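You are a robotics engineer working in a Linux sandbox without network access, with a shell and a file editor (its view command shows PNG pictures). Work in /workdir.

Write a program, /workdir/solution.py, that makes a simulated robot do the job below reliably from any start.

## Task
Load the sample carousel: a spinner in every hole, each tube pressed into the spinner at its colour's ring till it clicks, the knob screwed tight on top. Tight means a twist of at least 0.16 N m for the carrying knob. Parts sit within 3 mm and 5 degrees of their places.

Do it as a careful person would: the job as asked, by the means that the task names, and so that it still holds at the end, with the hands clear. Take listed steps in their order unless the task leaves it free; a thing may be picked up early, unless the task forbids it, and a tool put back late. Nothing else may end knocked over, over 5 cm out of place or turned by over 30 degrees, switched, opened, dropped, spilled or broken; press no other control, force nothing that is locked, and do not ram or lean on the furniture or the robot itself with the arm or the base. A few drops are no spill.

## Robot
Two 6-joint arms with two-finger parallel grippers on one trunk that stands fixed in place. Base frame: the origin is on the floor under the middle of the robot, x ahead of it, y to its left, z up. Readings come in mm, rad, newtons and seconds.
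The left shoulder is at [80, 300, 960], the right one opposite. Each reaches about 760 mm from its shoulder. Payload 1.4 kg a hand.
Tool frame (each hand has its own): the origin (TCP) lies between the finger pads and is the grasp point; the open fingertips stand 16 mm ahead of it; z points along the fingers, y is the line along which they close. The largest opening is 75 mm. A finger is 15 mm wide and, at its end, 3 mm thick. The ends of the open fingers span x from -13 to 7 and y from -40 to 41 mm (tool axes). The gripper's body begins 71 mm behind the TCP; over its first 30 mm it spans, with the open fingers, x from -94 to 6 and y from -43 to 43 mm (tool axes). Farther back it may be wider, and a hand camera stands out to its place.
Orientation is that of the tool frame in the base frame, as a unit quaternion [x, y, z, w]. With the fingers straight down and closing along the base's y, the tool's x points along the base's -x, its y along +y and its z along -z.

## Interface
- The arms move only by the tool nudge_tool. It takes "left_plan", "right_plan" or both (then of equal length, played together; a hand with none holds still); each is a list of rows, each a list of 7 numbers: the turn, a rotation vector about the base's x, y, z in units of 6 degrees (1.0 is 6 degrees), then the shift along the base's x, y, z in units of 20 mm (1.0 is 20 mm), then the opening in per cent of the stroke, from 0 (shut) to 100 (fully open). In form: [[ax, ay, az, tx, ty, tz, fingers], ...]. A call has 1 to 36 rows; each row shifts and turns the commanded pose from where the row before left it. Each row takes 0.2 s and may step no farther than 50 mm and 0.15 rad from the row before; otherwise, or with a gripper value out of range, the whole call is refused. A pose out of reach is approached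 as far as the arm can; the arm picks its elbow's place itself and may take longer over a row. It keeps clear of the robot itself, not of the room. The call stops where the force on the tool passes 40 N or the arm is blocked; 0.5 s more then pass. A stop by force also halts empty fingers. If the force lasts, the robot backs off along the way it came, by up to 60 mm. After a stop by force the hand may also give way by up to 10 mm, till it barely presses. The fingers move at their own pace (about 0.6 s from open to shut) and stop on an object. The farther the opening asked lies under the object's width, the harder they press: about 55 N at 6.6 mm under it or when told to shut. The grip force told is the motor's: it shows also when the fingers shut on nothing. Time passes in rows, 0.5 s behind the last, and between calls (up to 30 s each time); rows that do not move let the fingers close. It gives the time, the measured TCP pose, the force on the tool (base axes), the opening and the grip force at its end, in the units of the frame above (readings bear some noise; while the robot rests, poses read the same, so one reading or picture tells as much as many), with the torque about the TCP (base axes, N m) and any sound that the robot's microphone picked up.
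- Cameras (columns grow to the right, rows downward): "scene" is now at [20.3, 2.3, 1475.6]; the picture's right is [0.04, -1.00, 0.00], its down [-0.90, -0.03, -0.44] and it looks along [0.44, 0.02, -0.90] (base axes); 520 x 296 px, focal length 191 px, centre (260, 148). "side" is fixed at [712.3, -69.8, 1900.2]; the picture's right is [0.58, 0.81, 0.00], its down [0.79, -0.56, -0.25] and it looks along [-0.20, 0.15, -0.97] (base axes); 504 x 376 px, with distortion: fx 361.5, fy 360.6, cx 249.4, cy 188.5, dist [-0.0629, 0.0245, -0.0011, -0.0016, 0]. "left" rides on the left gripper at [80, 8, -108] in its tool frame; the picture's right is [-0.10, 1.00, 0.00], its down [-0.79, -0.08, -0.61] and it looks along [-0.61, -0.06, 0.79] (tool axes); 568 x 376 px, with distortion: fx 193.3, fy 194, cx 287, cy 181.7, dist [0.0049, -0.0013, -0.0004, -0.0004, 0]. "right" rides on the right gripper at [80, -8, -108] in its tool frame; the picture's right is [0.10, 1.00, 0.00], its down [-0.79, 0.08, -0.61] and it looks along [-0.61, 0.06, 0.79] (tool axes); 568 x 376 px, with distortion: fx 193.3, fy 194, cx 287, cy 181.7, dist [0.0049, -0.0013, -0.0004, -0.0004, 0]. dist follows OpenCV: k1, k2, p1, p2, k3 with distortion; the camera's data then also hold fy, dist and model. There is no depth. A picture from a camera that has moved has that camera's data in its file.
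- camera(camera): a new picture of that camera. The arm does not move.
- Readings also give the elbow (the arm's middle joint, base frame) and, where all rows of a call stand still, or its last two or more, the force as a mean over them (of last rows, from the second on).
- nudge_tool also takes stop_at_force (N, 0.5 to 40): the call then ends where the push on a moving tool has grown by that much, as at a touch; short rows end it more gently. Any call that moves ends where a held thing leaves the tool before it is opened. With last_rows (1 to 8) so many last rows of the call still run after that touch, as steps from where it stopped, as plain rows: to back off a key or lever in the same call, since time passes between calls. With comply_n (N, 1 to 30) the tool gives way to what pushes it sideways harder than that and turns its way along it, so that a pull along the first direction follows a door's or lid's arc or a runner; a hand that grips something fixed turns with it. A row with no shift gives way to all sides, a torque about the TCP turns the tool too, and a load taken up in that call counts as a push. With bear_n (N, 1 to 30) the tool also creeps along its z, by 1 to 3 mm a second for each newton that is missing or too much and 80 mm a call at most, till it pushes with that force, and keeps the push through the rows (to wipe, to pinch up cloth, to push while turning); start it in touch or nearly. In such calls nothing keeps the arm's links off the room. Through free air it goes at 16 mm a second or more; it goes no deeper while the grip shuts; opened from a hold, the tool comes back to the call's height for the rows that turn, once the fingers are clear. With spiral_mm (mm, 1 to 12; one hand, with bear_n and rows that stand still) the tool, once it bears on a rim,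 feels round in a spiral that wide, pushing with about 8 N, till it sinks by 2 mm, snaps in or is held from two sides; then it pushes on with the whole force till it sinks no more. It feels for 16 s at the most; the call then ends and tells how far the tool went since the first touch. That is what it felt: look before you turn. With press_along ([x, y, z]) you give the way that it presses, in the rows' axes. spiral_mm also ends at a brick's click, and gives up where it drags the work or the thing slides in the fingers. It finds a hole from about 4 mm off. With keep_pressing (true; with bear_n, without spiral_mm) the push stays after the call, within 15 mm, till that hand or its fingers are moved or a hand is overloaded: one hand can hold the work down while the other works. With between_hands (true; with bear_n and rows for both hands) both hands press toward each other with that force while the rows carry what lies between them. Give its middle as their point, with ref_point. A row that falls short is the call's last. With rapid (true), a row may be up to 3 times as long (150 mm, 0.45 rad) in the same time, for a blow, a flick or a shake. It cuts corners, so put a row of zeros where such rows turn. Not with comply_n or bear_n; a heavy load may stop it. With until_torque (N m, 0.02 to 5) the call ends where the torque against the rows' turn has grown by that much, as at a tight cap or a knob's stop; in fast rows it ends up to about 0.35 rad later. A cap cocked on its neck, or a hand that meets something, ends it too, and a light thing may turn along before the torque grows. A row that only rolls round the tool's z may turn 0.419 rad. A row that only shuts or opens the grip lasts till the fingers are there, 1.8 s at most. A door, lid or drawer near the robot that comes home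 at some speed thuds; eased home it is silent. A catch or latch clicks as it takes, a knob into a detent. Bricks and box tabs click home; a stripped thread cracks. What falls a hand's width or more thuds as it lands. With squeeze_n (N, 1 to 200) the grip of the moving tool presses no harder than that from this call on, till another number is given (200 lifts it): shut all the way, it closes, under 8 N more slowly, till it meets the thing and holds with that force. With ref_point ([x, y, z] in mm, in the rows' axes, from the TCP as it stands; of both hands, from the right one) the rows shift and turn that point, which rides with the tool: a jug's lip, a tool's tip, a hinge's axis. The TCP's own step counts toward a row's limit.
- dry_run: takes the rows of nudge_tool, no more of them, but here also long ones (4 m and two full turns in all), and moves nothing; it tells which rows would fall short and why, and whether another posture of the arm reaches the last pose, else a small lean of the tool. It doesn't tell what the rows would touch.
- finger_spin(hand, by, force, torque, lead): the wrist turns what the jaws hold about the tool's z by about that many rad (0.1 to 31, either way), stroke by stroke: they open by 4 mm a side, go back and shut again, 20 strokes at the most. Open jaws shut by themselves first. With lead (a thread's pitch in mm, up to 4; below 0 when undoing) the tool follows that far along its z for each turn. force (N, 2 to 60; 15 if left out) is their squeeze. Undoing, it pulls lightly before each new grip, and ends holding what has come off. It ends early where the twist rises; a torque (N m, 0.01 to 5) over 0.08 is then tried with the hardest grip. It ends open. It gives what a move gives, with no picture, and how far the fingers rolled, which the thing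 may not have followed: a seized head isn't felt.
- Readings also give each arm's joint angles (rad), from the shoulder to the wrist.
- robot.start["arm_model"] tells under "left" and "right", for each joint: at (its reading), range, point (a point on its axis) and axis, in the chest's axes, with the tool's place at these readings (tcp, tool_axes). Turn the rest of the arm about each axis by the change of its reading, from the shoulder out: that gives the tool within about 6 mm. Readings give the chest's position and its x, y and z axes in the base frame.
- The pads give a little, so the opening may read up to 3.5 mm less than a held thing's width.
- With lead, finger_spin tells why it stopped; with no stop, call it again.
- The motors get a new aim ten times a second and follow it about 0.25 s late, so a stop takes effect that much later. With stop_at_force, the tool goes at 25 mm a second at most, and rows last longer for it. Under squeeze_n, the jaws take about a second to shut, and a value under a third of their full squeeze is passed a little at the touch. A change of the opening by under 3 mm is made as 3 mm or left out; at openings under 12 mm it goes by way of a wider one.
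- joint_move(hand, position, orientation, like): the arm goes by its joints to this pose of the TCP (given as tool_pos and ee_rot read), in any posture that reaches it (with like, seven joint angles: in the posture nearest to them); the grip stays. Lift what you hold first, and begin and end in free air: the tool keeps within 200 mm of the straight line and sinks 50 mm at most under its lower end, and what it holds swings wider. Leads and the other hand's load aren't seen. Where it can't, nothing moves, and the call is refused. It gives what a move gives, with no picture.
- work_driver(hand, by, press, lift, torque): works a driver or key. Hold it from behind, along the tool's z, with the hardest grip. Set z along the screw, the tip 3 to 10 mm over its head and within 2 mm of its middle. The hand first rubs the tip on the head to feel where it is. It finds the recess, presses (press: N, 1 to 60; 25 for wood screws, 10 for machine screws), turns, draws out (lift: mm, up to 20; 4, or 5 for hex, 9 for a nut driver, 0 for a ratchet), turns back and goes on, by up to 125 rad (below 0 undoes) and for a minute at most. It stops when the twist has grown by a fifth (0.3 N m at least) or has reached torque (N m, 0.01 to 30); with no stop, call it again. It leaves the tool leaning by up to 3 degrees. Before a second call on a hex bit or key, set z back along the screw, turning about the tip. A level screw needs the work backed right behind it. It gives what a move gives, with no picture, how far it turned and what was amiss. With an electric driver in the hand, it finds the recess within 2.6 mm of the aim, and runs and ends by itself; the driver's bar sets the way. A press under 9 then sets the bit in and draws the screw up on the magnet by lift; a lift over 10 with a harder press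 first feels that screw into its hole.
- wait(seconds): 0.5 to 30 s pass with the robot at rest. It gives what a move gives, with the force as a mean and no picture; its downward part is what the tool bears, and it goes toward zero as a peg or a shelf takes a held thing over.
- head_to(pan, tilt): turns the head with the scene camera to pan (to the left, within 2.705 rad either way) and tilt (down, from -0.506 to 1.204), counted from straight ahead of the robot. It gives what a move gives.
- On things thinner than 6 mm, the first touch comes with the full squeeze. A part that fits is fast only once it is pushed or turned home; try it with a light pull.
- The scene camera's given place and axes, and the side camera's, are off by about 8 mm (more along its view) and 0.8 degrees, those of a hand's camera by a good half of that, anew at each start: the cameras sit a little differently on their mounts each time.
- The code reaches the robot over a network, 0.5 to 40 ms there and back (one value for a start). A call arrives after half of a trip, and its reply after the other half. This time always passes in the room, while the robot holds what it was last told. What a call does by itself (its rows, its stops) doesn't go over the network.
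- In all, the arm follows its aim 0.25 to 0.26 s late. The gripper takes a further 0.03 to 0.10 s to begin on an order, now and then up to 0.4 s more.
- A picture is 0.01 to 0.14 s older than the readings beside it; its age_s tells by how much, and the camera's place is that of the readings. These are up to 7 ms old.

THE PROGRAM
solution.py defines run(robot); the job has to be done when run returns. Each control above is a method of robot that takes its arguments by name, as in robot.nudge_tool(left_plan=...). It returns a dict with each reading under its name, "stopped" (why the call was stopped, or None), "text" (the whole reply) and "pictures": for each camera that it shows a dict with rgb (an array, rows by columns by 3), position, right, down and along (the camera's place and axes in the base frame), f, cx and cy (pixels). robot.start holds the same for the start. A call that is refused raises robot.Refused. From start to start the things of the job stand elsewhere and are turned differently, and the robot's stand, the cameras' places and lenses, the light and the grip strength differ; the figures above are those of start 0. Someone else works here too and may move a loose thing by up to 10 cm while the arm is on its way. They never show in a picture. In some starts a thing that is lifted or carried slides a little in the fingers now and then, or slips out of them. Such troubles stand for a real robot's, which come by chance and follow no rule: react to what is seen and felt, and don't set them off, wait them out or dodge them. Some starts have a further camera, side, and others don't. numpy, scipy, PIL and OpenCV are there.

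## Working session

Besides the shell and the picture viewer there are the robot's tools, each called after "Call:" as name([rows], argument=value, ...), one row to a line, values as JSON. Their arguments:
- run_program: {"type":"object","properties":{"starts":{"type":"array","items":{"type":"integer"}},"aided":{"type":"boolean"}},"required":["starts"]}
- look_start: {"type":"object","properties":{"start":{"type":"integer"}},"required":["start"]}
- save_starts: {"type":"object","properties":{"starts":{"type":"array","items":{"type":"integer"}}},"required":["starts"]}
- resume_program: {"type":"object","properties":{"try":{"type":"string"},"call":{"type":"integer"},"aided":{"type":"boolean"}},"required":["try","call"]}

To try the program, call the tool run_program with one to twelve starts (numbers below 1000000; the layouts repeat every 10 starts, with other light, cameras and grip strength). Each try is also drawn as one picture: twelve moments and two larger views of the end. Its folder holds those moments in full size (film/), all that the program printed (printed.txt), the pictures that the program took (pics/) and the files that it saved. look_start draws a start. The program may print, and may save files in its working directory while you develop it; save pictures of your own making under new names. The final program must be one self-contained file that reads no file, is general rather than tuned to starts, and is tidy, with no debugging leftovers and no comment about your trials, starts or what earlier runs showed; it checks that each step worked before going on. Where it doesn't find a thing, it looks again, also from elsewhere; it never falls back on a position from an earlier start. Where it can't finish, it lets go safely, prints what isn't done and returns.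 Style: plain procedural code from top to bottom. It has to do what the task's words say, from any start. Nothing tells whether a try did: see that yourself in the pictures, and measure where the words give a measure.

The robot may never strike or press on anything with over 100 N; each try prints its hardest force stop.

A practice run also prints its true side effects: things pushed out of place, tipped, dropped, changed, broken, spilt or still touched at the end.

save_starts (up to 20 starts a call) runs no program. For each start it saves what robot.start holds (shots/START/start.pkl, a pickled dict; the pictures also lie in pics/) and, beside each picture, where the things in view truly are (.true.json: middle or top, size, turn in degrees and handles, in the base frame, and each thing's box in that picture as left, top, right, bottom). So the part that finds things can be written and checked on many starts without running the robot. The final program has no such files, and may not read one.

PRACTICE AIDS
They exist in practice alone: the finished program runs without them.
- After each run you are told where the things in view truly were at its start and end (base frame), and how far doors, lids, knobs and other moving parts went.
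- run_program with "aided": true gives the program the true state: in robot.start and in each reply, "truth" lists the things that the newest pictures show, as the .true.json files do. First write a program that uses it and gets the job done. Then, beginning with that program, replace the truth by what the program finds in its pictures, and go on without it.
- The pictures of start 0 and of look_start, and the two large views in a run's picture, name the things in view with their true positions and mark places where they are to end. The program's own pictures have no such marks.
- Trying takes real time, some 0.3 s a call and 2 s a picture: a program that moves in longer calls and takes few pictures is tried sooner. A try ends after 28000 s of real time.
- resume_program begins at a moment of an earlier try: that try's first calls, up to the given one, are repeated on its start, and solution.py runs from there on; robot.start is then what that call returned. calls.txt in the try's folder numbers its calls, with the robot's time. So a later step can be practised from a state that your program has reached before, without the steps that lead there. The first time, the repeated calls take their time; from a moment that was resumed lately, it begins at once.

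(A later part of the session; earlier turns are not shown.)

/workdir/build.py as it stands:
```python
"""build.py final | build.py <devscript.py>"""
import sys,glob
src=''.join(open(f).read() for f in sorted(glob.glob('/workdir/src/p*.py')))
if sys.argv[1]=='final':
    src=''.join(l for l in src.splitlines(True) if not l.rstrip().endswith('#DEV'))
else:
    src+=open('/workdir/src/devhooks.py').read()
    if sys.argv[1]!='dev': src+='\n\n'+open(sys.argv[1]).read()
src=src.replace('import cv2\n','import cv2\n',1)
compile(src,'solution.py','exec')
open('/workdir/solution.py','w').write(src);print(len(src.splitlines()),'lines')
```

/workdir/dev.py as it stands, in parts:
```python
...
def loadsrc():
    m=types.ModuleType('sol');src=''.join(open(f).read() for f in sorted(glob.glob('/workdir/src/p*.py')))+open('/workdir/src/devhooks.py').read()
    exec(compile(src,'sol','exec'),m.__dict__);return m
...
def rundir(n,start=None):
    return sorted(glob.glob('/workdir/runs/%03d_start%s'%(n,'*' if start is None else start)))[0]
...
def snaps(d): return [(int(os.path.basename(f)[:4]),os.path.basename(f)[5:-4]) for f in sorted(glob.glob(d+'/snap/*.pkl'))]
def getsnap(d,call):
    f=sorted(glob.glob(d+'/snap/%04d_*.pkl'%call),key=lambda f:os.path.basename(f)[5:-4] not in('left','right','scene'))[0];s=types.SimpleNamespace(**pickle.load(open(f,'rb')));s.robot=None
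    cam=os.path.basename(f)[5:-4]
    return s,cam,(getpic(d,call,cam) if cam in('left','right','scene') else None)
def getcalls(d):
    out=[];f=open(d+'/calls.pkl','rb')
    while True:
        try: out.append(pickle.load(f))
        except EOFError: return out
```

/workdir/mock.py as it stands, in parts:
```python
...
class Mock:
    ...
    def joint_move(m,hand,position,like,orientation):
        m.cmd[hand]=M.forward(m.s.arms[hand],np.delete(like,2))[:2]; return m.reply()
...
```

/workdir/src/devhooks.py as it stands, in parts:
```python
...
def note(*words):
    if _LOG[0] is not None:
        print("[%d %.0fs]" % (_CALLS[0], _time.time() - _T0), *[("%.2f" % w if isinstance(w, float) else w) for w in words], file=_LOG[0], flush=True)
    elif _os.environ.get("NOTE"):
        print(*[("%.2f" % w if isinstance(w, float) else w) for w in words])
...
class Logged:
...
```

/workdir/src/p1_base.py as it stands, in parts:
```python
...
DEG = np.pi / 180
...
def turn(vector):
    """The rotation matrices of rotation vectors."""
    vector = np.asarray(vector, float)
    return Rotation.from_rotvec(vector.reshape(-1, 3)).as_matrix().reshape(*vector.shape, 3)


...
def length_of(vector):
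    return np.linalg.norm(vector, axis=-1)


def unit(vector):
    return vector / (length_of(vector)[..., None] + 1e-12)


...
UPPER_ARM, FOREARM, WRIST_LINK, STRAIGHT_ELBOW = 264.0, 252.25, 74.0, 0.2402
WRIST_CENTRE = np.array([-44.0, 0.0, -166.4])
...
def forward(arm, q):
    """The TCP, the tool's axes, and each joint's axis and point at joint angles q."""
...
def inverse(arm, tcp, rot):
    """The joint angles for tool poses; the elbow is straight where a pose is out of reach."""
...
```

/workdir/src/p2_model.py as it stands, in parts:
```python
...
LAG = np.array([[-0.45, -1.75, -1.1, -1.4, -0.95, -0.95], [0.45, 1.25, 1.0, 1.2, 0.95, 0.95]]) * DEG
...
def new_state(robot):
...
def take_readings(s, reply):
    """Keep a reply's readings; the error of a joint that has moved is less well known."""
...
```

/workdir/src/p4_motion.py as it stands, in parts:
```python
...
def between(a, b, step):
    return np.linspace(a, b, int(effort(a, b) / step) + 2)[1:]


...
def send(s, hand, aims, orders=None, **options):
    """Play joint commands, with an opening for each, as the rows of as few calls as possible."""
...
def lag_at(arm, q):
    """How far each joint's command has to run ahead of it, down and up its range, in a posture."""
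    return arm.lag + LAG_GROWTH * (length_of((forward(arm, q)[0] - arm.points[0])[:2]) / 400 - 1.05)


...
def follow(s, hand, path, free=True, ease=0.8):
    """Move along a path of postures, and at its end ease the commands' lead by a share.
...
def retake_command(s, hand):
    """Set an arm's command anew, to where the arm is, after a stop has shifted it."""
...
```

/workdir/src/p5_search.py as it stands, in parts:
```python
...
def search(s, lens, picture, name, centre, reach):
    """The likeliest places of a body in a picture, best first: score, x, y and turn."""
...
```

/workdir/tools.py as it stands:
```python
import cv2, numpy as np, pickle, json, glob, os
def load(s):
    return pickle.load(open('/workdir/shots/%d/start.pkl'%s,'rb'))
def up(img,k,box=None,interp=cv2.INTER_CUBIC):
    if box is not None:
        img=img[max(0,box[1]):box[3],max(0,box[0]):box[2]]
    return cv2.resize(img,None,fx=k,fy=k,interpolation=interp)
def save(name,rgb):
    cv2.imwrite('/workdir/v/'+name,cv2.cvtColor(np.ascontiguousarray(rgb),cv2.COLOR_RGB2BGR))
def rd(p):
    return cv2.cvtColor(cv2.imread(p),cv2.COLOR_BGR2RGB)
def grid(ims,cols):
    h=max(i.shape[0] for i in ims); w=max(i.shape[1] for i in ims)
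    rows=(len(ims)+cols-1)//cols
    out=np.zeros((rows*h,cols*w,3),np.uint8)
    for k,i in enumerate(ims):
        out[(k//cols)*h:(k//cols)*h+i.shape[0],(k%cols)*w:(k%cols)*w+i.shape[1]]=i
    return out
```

```bash
cd /workdir; cat > t25.py <<'E'
"believed vs felt command offsets: t25.py run start hand c0 c1"
from dev import *
M=loadsrc()
def series(run,st,h):
    d=rundir(run,st);C=getcalls(d);s=getsnap(d,snaps(d)[0][0])[0];arm=s.arms[h]
    q0=np.delete(json.load(open(d+'/pics/000_left.json')).get('x',[0]*7),2)
    tcp=rot=None;out=[]
    for c,n,kw,o in C:
        if n=='joint_move' and kw['hand']==h: tcp,rot=M.forward(arm,np.delete(kw['like'],2))[:2];rows=np.zeros((0,7))
        elif n=='nudge_tool' and h+'_plan' in kw:
            rows=np.array(kw[h+'_plan'])
            if tcp is None: continue
            for r in rows: tcp=tcp+20*r[3:6];rot=M.turn(r[:3]*6*M.DEG)@rot
        else: continue
        q=np.delete(o[h+'_joint angles'],2);aim=M.inverse(arm,tcp,rot)
        p,R,ax,pts=M.forward(arm,q);F=np.array(o[h+'_ft_force']);T=np.array(o[h+'_wrist_torque'])
        tau=np.cross(ax,p-pts)@F/1000+ax@T
        out.append((c,n,len(rows),q,aim-q,-tau/M.STIFFNESS))
    return out
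if __name__=='__main__':
    for c,n,k,q,b,f in series(int(sys.argv[1]),int(sys.argv[2]),sys.argv[3]):
        if int(sys.argv[4])<=c<=int(sys.argv[5]): print(c,n[:5],k,'elbow %.0f'%np.degrees(q[2]),'believed',np.degrees(b).round(1),'felt',np.degrees(f).round(1))
E
python t25.py 20 26 right 1 66 | sed 's/  */ /g'
```

```text
7 joint 0 elbow 93 believed [ 0. -0.2 -0.1 -0.1 -0. 0. ] felt [ 0.1 0. 0.1 0.9 -0.3 -0.1]
8 nudge 18 elbow 123 believed [ 0.1 -0.1 0.3 -1.4 -0.1 -0.1] felt [ 0.2 0.1 -0.1 -2.4 -1.2 0.5]
13 nudge 22 elbow 80 believed [ 0.1 -0.2 -0.1 -0.4 -0.2 -0.3] felt [ 0.3 -0.2 -0.1 0.2 -1.1 0.4]
15 nudge 16 elbow 49 believed [ 0.2 1. -1.9 1.4 0.5 0.4] felt [ 0.3 0. -0.1 -0.9 -0.5 0.3]
18 nudge 30 elbow 123 believed [-0.5 0.1 0.1 -0.4 -0.6 -0.5] felt [-0.2 0. -0.1 -1. 1.7 -0.5]
23 nudge 25 elbow 92 believed [ 0.1 -0.3 -0.4 -0.3 0. -0.4] felt [-0.1 -0.1 -0. 0.2 0.3 -0.1]
25 nudge 15 elbow 67 believed [ 0.1 0.3 -0.7 0.6 0.4 0.3] felt [-0.1 -0.8 -1.1 -5. 0.8 1. ]
32 nudge 10 elbow 54 believed [-0.2 -0.4 0.8 -1.1 -0.3 -0.5] felt [-0. 0.2 0.4 2.7 0.1 -0.4]
34 nudge 32 elbow 123 believed [-0.3 0.4 -0. 0.2 -0.1 -0.2] felt [ 0. 0. 0.1 0.2 -0.4 0.1]
35 nudge 4 elbow 123 believed [-0.3 0.4 -0.1 0.2 0. -0.1] felt [-0.1 -0.1 -0.2 -0.4 0.6 -0.3]
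36 nudge 36 elbow 87 believed [ 0.1 -0.4 -0.3 -1.2 0. 0. ] felt [ 0. 0.2 -0.1 -0.2 0.4 -0.3]
38 nudge 7 elbow 87 believed [ 0.1 -0.7 0.3 -0.1 0.1 0.1] felt [-0.3 0.2 0.3 1.1 0.6 -0.1]
39 nudge 11 elbow 70 believed [-0.1 -0.1 0. -0.2 0.2 0.1] felt [-0.3 -0.1 -0.3 -1.2 1.2 -0.1]
41 nudge 4 elbow 70 believed [-0.1 -0.1 0.1 -0.2 0.2 0.1] felt [ 0.3 0.2 -0. 0. -0.2 0.2]
42 nudge 13 elbow 69 believed [ 0.1 -1.1 -0.4 -0.1 0.3 0.3] felt [ 0.1 -0.6 -0.5 -1.9 -0.2 0.1]
45 nudge 24 elbow 40 believed [ 0. -1.4 1.5 -1.5 0.1 -0.1] felt [-0.3 0.1 0.3 2.4 -0.2 -0.1]
49 nudge 6 elbow 41 believed [ 0.1 -0.3 0.8 -1.4 0.2 -0.2] felt [ 0.4 -0.6 -0.5 -2.1 -0.7 0. ]
50 nudge 15 elbow 43 believed [ 0.1 -0.5 -1.1 -0.4 -0.2 -0.2] felt [ 0.3 -0.7 -0.7 -3.4 -0.4 -0.1]
51 nudge 15 elbow 42 believed [ 0.1 -0.4 -0.8 -0.5 -0.2 -0.2] felt [ 0.2 -0.2 -0.5 -3. 0.3 -0.2]
54 nudge 15 elbow 43 believed [-0. -0.4 -1.5 -0. -0.1 -0.2] felt [-0.6 -0.9 -1. -5.1 1.8 -0.4]
55 nudge 15 elbow 43 believed [ 0.1 -0.5 -0.9 -0.2 -0.1 -0.2] felt [-0.1 -0.3 -0.1 0. 0. 0.1]
56 nudge 15 elbow 42 believed [-0. -0.3 -0.4 -0. -0.3 -0.2] felt [ 0. -0.2 -0.4 -2.1 0.3 -0.2]
57 nudge 15 elbow 42 believed [-0. -0.3 -0.7 0. -0.4 -0.2] felt [-0. -0.7 -0.8 -4.5 0.8 -0.3]
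60 nudge 9 elbow 40 believed [-0. 0.1 1.8 -0.8 -0.3 -0.2] felt [ 0.3 -0.1 -0.3 -2.2 0.1 -0.1]
61 nudge 13 elbow 47 believed [-0.2 -1.1 0.2 -0.4 -0.8 -0. ] felt [-0.3 -0.3 0.1 1.6 -0.4 -0. ]
64 nudge 4 elbow 47 believed [-0.2 -1. 0. -0.2 -0.8 -0. ] felt [-0.1 -0.5 -0.3 -1.2 0.1 -0. ]
65 nudge 9 elbow 41 believed [-0.2 0. 0.3 0.4 -0.6 -0. ] felt [ 0.2 -0. 0.2 1.7 -1.1 0.3]
```

```bash
cd /workdir; cat > /tmp/a.py <<'E'
import sys;sys.path.insert(0,'/workdir')
from t25 import *
for st in (20,21,23,26,28,29):
  C={c:(n,kw,o) for c,n,kw,o in getcalls(rundir(20,st))}
  for h in M.HANDS:
    S=series(20,st,h)
    for a,b in zip(S,S[1:]):
        dc=np.degrees(b[3]+b[4]-a[3]-a[4]);dq=np.degrees(b[3]-a[3])
        if abs(dc[2])<.03 and abs(dc[1])>.2 and b[2]!=15:
            print(st,h[0],b[0],b[2],'elbow %.0f'%np.degrees(b[3][2]),'before',np.degrees(a[4][1:4]).round(1),'dq',dq[1:4].round(1),'after',np.degrees(b[4][1:4]).round(1),'dt %.1f'%(C[b[0]][2]['clock']-C[a[0]][2]['clock']))
E
python /tmp/a.py | sed 's/  */ /g'
```

```text
20 l 58 10 elbow 43 before [-0.2 -0.2 -0.2] dq [ 1.5 -0.3 -0.2] after [-0.1 0.1 0. ] dt 3.1
20 l 97 10 elbow 37 before [-0.9 -0.8 -0.1] dq [ 1.9 -2.4 0.3] after [-0.4 1.6 -0.3] dt 3.0
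20 l 129 11 elbow 63 before [-0.3 0.1 -0.4] dq [ 1.8 0.1 -0.1] after [ 0.1 0. -0.3] dt 3.1
21 l 60 11 elbow 40 before [-0.7 -0.8 -0.1] dq [ 1.3 0.3 -0.2] after [ 0.7 -1.1 0.2] dt 3.1
23 l 54 10 elbow 42 before [-0.8 -0.4 -0.2] dq [ 0.9 0.4 -0.1] after [ 0.4 -0.8 -0.1] dt 3.1
23 l 90 11 elbow 47 before [ 0.2 -0.6 0.1] dq [ 1.8 0. -0.1] after [ 0.3 -0.6 0.2] dt 3.5
23 l 120 12 elbow 73 before [ 0.3 -0.4 -0.1] dq [2. 0. 0.] after [ 0.4 -0.4 -0.1] dt 3.4
23 l 156 10 elbow 47 before [ 0.2 -1.1 0.1] dq [ 1.6 -0.1 -0.1] after [ 0.3 -1. 0.2] dt 3.0
23 l 187 13 elbow 93 before [ 0.4 -0.6 0. ] dq [ 2.3 0. -0.1] after [ 0.5 -0.6 0.1] dt 3.8
23 l 222 12 elbow 79 before [ 0.2 -0.4 -0.4] dq [2. 0. 0.] after [ 0.4 -0.4 -0.4] dt 3.4
23 l 251 13 elbow 103 before [-0. -0.1 -0.3] dq [ 2.2 0. -0.1] after [ 0.5 -0.1 -0.3] dt 3.6
23 l 281 12 elbow 98 before [-0.2 -0. -0.1] dq [ 1.9 0. -0.1] after [ 0.4 -0. -0. ] dt 3.4
23 l 324 13 elbow 69 before [-0.2 -0.4 0.1] dq [ 2.5 -0.1 0. ] after [ 0. -0.4 0.1] dt 7.3
26 r 60 9 elbow 40 before [-0.3 -0.7 0. ] dq [ 0.7 -2.5 0.8] after [ 0.1 1.8 -0.8] dt 3.0
28 l 56 11 elbow 44 before [-0.9 0.1 -0.1] dq [ 1.3 0.2 -0.1] after [ 0.3 -0.2 -0. ] dt 3.2
28 l 85 11 elbow 51 before [-0.7 -0.1 -0.6] dq [ 2. 0. -0.1] after [-0.1 -0.1 -0.5] dt 3.1
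28 l 114 12 elbow 69 before [ 0.2 0.1 -0.6] dq [2. 0. 0.] after [ 0.4 0.1 -0.6] dt 3.3
28 l 149 11 elbow 44 before [-1.2 1.4 -1.7] dq [ 1.7 0.2 -0.2] after [ 0.2 1.2 -1.5] dt 3.1
28 l 177 13 elbow 87 before [-0.2 1. -1.3] dq [2. 0.1 0. ] after [ 0.3 0.8 -1.3] dt 3.8
28 l 214 12 elbow 64 before [-1.2 1.5 -1.6] dq [ 2.1 0.1 -0.4] after [-0.1 1.4 -1.2] dt 3.4
28 l 239 13 elbow 93 before [-0.6 1.8 -1.5] dq [ 2.4 0.1 -0.1] after [-0.1 1.7 -1.4] dt 3.9
28 l 269 12 elbow 87 before [-0.6 1.6 -1.4] dq [ 1.8 0.1 -0.1] after [-0. 1.5 -1.3] dt 3.5
28 l 457 12 elbow 61 before [-1.5 1.8 -1.4] dq [ 2.5 0.1 -0.1] after [-1.2 1.6 -1.2] dt 3.5
28 l 802 13 elbow 60 before [-2. 2.9 -2.1] dq [2.4 0.1 0.2] after [-0.4 2.8 -2.3] dt 3.7
28 r 312 11 elbow 44 before [-0.2 0.1 -0.6] dq [ 1.2 0.4 -0.2] after [ 0.5 -0.3 -0.3] dt 3.1
28 r 391 11 elbow 52 before [-0.9 -0.5 0. ] dq [ 1.5 -0.3 0.2] after [ 0. -0.2 -0.2] dt 12.9
28 r 512 11 elbow 50 before [-0.5 -1. 0.3] dq [ 1.6 -0.1 0. ] after [ 0.3 -0.9 0.3] dt 8.1
28 r 556 11 elbow 58 before [ 0.1 -0.5 0.2] dq [ 1.8 -0.1 0.1] after [ 0.2 -0.5 0.1] dt 12.2
28 r 621 12 elbow 55 before [ 0.3 -1. 0.6] dq [ 1.9 -0.1 0.1] after [ 0.7 -0.8 0.5] dt 3.6
28 r 697 11 elbow 53 before [-0.8 -0.4 0.1] dq [ 1.9 -0.1 0.1] after [ 0.1 -0.3 0.1] dt 3.2
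28 r 751 11 elbow 56 before [-1.2 0.3 0.1] dq [1.5 0. 0.1] after [0.2 0.3 0. ] dt 11.3
28 r 764 6 elbow 60 before [-0.2 -0.1 -0.3] dq [-0.1 0.1 -0.1] after [-1. -0.2 -0.3] dt 2.1
29 l 15 18 elbow 123 before [ 0. -0.3 0.1] dq [-0.6 -0.2 -0.1] after [ 0.3 -0.1 -0.3] dt 14.0
29 l 70 14 elbow 111 before [ 0.4 -0.4 -0.3] dq [ 3. 0. -0.3] after [ 0.3 -0.4 -0. ] dt 3.7
29 r 12 19 elbow 123 before [0.1 0.2 0.1] dq [ 0.8 0. -0.3] after [-0.4 0.2 -0.2] dt 14.5
29 r 16 18 elbow 123 before [-0.4 0.2 -0.2] dq [-0.9 0. 0.1] after [0.2 0.2 0.2] dt 13.8
```

```bash
cd /workdir; cat > x9.py <<'E'
import re
def run(robot):
    robot = Logged(robot); s = new_state(robot); hand="right"; arm=s.arms[hand]
    def probe():
        tcp,rot,_,pts=forward(arm,arm.aim); w=tcp+rot@WRIST_CENTRE
        q=arm.aim.copy(); d=unit(pts[3]-pts[1])
        left=UPPER_ARM+FOREARM-length_of(pts[3]-pts[1])
        t=s.robot.dry_run(right_plan=[[0,0,0,*(d*45/20).tolist(),100]])["text"]
        m=re.search(r"short by ([\d.]+) mm",t)
        return "drift %.1f"%(float(m[1])-(45-left)) if m else t[:200]
    def jm(aim):
        tcp, rot = forward(arm, aim)[:2]
        take_readings(s, s.robot.joint_move(hand=hand, position=tcp.tolist(), like=np.insert(aim, 2, 0).tolist(), orientation=Rotation.from_matrix(rot).as_quat().tolist()))
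        arm.aim=aim.copy();arm.aim_known=True
    def rep(tag,q0,t0): note("X",tag,"dq",(arm.q-q0)/DEG,"off",(arm.aim-arm.q)/DEG,"dt %.1f"%(s.now["clock"]-t0),probe())
    follow(s, hand, between(arm.q, arm.q - [0, 0.4, 0, 0, 0, 0], 25))
    wrist=np.array([0,0,0,1,1,0]);swings = np.array([2.2, -2.1, 2, -1.9, 1.8, -1.7, 1.6, -1.5, 1.4, -1.3, 1.2, -1.1, 1, 0, 0])
    for elbow in (39,34,46):
        P=np.array([15,48,elbow,51-elbow,70,-5])*DEG
        for mode in ("rows","joint"):
            arm.aim_known=False; retake_command(s,hand)
            for k in range(3):
                q0,t0=arm.q,s.now["clock"]
                follow(s,hand,between(arm.q,P+np.array([0,-3,(-3,3,6)[k],0,0,0])*DEG,36),free=False)
                follow(s,hand,between(arm.q,P,12),free=False); note("X at",elbow,mode,(arm.q-P)/DEG,probe())
                q0,t0=arm.q,s.now["clock"]
                aim=np.where(wrist, arm.q + arm.lag.mean(0), arm.aim)
                send(s, hand, aim + np.outer(swings, wrist * np.diff(LAG, axis=0)[0] / 2)); rep("swing",q0,t0)
                q0,t0=arm.q,s.now["clock"]
                if mode=="rows": follow(s,hand,between(q0,q0+[0,1.2*DEG,0,0,0,0],3),free=False)
                else:
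                    aim=q0+lag_at(arm,q0).mean(0);aim[1]=q0[1]+1.2*DEG+lag_at(arm,q0)[1,1];jm(aim)
                rep("lower "+mode,q0,t0)
E
python build.py x9.py
```

```text
1966 lines
```

Call:
run_program(starts=[26])

```text
start 26: the program ran to its end; ended at 183 s after 133 calls; force stops 0; side effects: none; picture: runs/021_start26/film.png
truly, at the start (base frame, mm): sample carousel middle [628.0, 22.0, 839.0], turned -87.0 degrees; carousel spinner middle [481.0, 241.0, 783.0], turned 19.0 degrees; carousel spinner middle [464.0, 288.0, 783.0], turned 44.0 degrees; carousel spinner middle [448.0, 335.0, 783.0], turned 69.0 degrees; carousel spinner middle [431.0, 382.0, 783.0], turned 94.0 degrees; carousel spinner middle [532.0, 258.0, 783.0], turned 119.0 degrees; carousel spinner middle [515.0, 306.0, 783.0], turned 144.0 degrees; carousel spinner middle [499.0, 353.0, 783.0], turned 169.0 degrees; carousel spinner middle [482.0, 400.0, 783.0], turned -166.0 degrees; red-capped tube middle [546.0, -256.0, 836.0], turned -6.0 degrees; blue-capped tube middle [499.0, -202.0, 836.0], turned -6.0 degrees; yellow-capped tube middle [557.0, -158.0, 836.0], turned -6.0 degrees; green-capped tube middle [487.0, -301.0, 836.0], turned -6.0 degrees; white-capped tube middle [504.0, -152.0, 836.0], turned -6.0 degrees; purple-capped tube middle [550.0, -207.0, 836.0], turned -6.0 degrees; orange-capped tube middle [492.0, -251.0, 836.0], turned -6.0 degrees
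truly, at the end (base frame, mm): sample carousel middle [628.0, 22.0, 839.0], turned -87.0 degrees; carousel spinner middle [481.0, 241.0, 783.0], turned 19.0 degrees; carousel spinner middle [464.0, 288.0, 783.0], turned 44.0 degrees; carousel spinner middle [448.0, 335.0, 783.0], turned 69.0 degrees; carousel spinner middle [431.0, 382.0, 783.0], turned 94.0 degrees; carousel spinner middle [532.0, 258.0, 783.0], turned 119.0 degrees; carousel spinner middle [515.0, 306.0, 783.0], turned 144.0 degrees; carousel spinner middle [499.0, 353.0, 783.0], turned 169.0 degrees; carousel spinner middle [482.0, 400.0, 783.0], turned -166.0 degrees; red-capped tube middle [546.0, -256.0, 836.0], turned -6.0 degrees; blue-capped tube middle [499.0, -202.0, 836.0], turned -6.0 degrees; yellow-capped tube middle [557.0, -158.0, 836.0], turned -6.0 degrees; green-capped tube middle [487.0, -301.0, 836.0], turned -6.0 degrees; white-capped tube middle [504.0, -152.0, 836.0], turned -6.0 degrees; purple-capped tube middle [550.0, -207.0, 836.0], turned -6.0 degrees; orange-capped tube middle [492.0, -251.0, 836.0], turned -6.0 degrees
```

```bash
cd /workdir; grep -E "\] X|TEXT" runs/021_start26/log.txt | grep -v "TEXT dry" | sed 's/  */ /g' | cut -c1-170;  grep "TEXT dry" runs/021_start26/log.txt | head -2 | cut -c1-500
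```

```text
[5 9s] X at 39 rows [ 0.01 0.41 -0.61 0.89 0.07 0.02] drift 0.6
[7 12s] X swing dq [-0.11 -0.23 0.4 0.4 0. 0. ] off [ 0.01 -0.22 0.37 -0.5 0. 0.17] dt 3.6 drift 1.6
[9 13s] X lower rows dq [ 0. 1.43 -0.97 0. 0. 0. ] off [ 0.01 -0.27 1.34 -0.5 0. 0.17] dt 2.5 drift 1.6
[12 17s] X at 39 rows [ 0.01 -0.22 0.71 -0.48 0.19 0.02] drift 0.2
[14 19s] X swing dq [ 0. -0.06 -2.23 0.17 0. 0. ] off [ 0.08 0.24 1.27 -0.27 0. 0.17] dt 3.5 drift 1.2
[16 21s] X lower rows dq [ 0. 2.46 0.23 -0.11 0. 0. ] off [ 0.08 -1.3 1.04 -0.16 0. 0.17] dt 2.4 drift 1.2
[19 24s] X at 39 rows [ 0.01 0.7 -0.9 -0.43 0.02 0.02] drift 1.2
[21 27s] X swing dq [ 0. 0.11 -0.11 0.34 0.06 0. ] off [ 0.08 -0.85 0.75 -0.44 -0.06 0.17] dt 3.5 drift 1.2
[23 28s] X lower rows dq [ 0. 2.01 1.03 -0.34 0. 0. ] off [ 0.08 -0.84 -0.28 -0.1 -0.06 0.17] dt 2.4 drift 1.2
[27 33s] X at 39 joint [0.13 0.3 1.51 0.38 0.07 0.02] drift -0.4
[29 36s] X swing dq [-0.11 -0.29 -0.29 -0.4 0.11 0. ] off [ 0. -0.05 -1.06 0.3 -0.11 0. ] dt 3.6 drift 0.6
[31 37s] X lower joint dq [ 0. 1.09 0. -0.06 0. 0. ] off [ 0. 1.92 -0.05 -0.04 0. 0. ] dt 0.7 drift 0.7
[34 39s] X at 39 joint [ 0.01 0.87 -1.18 -0.03 0.02 0.02] drift 0.2
[36 42s] X swing dq [0. 0.11 0.97 0.34 0.06 0. ] off [ 0.07 -1.02 -0.05 -0.44 -0.06 0. ] dt 3.5 drift 0.2
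[38 43s] X lower joint dq [ 0. 1.43 0.63 -0.52 0. 0. ] off [ 0. 1.58 -0.68 0.42 0. 0. ] dt 0.8 drift 0.2
[41 46s] X at 39 joint [ 0.01 0.7 -1.41 -0.31 0.07 0.02] drift 1.2
[43 49s] X swing dq [0. 0.29 1.2 0.11 0. 0. ] off [-0.1 -1.02 -0.05 -0.21 0. 0. ] dt 3.5 drift 0.2
[45 50s] X lower joint dq [ 0. 1.2 0.52 -0.52 0. 0. ] off [ 0. 1.81 -0.57 0.42 0. 0. ] dt 0.8 drift 0.2
[49 54s] X at 34 rows [0.13 2.82 0.38 0.02 0.07 0.02] drift 2.2
[51 57s] X swing dq [-0.11 -1.43 0.74 0.06 0.11 0. ] off [ 0. -1.42 -0.96 -0.16 -0.11 0. ] dt 3.5 drift 2.2
[53 59s] X lower rows dq [ 0. 1.72 -2.01 -0.17 -0.11 0. ] off [ 0. -0.55 1.04 0.01 0. 0. ] dt 2.4 drift 1.2
[56 63s] X at 34 rows [ 0.01 0.41 -0.02 0.3 0.02 0.02] drift 1.8
[58 65s] X swing dq [ 0.11 0.06 0.52 -0.11 0.17 0. ] off [-0.04 -0.5 -0.75 0.01 -0.17 0. ] dt 3.5 drift 1.8
[60 67s] X lower rows dq [ 0. 1.32 0.4 -0.52 0. 0. ] off [-0.04 -0.15 -1.15 0.53 -0.17 0. ] dt 2.3 drift 1.8
[63 71s] X at 34 rows [ 0.01 0.99 -0.71 -0.38 0.07 0.02] drift 1.8
[65 74s] X swing dq [ 0.11 -0.11 -1.09 1.2 0.11 0. ] off [-0.04 -0.91 1.54 -1.3 -0.11 0. ] dt 3.9 drift 1.8
[67 75s] X lower rows dq [-0.11 1.15 0.29 -0.52 0. 0. ] off [ 0.08 0.02 1.25 -0.79 -0.11 0. ] dt 2.5 drift 1.8
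[71 79s] X at 34 joint [ 0.01 0.19 0.61 -0.1 0.02 0.02] drift 2.2
[73 82s] X swing dq [ 0. -0.29 -0.52 -0.29 0.06 0. ] off [ 0. 0.07 0.07 0.19 -0.06 0. ] dt 3.6 drift 2.2
[75 83s] X lower joint dq [ 0. 1.38 0.63 -0.52 0. 0. ] off [ 0. 1.62 -0.68 0.42 0. 0. ] dt 0.8 drift 2.1
[78 86s] X at 34 joint [ 0.01 1.39 -1.23 -0.61 0.02 0.02] drift 1.8
[80 88s] X swing dq [ 0. -0.11 1.6 0. 0.06 0. ] off [-0.1 -1.31 -0.64 -0.1 -0.06 0. ] dt 3.7 drift 1.8
[82 89s] X lower joint dq [ 0. 1.03 1.2 -0.8 0. 0. ] off [ 0. 1.97 -1.25 0.7 0. 0. ] dt 0.8 drift 1.3
[85 92s] X at 34 joint [ 0.01 0.3 -0.08 -0.21 0.02 0.02] drift -1.2
[87 95s] X swing dq [ 0. -0.29 0.29 -0.17 0.06 0. ] off [ 0. -0.05 -0.47 0.07 -0.06 0. ] dt 3.6 drift 1.8
[89 96s] X lower joint dq [ 0. 1.09 0.17 -0.23 0. 0. ] off [ 0. 1.9 -0.22 0.13 0. 0. ] dt 0.7 drift 2.2
[93 100s] X at 46 rows [ 0.01 0.3 -0.39 -0.02 -0.1 0.02] drift 0.5
[95 103s] X swing dq [0. 0. 0.17 0.11 0. 0. ] off [ 0. -0.34 0.38 -0.21 0. 0. ] dt 3.5 drift 2.5
[97 104s] X lower rows dq [ 0. 1.38 0.34 -0.17 0. 0. ] off [ 0. -0.21 0.04 -0.04 0. 0. ] dt 2.4 drift 0.5
[100 108s] X at 46 rows [ 0.01 0.01 0.18 -0.19 0.02 0.02] drift 2.0
[102 111s] X swing dq [ 0. 0.11 -0.17 0.17 0.17 0. ] off [ 0. -0.17 -0.27 -0.27 -0.17 0. ] dt 3.5 drift 2.0
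[104 113s] X lower rows dq [ 0. 1.15 0.11 -0.06 0. 0. ] off [ 0. 0.02 -0.38 -0.21 -0.17 0. ] dt 2.4 drift 2.0
[107 116s] X at 46 rows [ 0.13 0.47 -0.91 -0.02 0.02 0.02] drift 1.0
[109 119s] X swing dq [-0.11 -0.06 0.8 0. 0. 0. ] off [ 0. -0.45 -0.15 -0.1 0. 0. ] dt 3.6 drift 1.0
[111 120s] X lower rows dq [ 0. 1.2 0.11 -0.29 0. 0. ] off [ 0. -0.04 -0.27 0.19 0. 0. ] dt 2.3 drift 2.0
[115 123s] X at 46 joint [ 0.13 -0.27 0.93 -0.19 0.02 0.02] drift 2.5
[117 126s] X swing dq [-0.11 0. -0.4 0. 0. 0. ] off [ 0. 0.24 -0.36 -0.1 0. 0. ] dt 3.5 drift 2.5
[119 127s] X lower joint dq [ 0. 0.97 -0.11 0. 0. 0. ] off [ 0. 2.05 0.06 -0.1 0. 0. ] dt 0.7 drift -0.1
[122 129s] X at 46 joint [ 0.01 -0.27 0.93 -0.19 0.02 0.02] drift 1.0
[124 132s] X swing dq [ 0. 0. -0.92 0.11 0.06 0. ] off [ 0. 0.24 -0.27 -0.21 -0.06 0. ] dt 3.5 drift 2.0
[126 133s] X lower joint dq [ 0. 1.15 0.17 -0.23 0. 0. ] off [ 0. 1.87 -0.22 0.13 0. 0. ] dt 0.7 drift 1.3
[129 136s] X at 46 joint [ 0.01 0.13 0.12 -0.07 0.07 0.02] drift -1.0
[131 138s] X swing dq [-0.11 -0.11 -0.74 0.06 0.11 0. ] off [ 0.02 -0.05 0.36 -0.16 -0.11 0. ] dt 3.5 drift 2.0
[133 139s] X lower joint dq [ 0. 1.26 0.4 -0.29 0. 0. ] off [ 0. 1.76 -0.45 0.19 0. 0. ] dt 0.7 drift 1.5
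[5 9s] TEXT dry_run None ['right hand would fall short: row 1 (row 1: the arm is stretched; short by 33.0 mm and 0.0 rad; no clear posture reaches the last pose from here)']
[7 12s] TEXT dry_run None ['right hand would fall short: row 1 (row 1: the arm is stretched; short by 34.0 mm and 0.0 rad; no clear posture reaches the last pose from here)']
```

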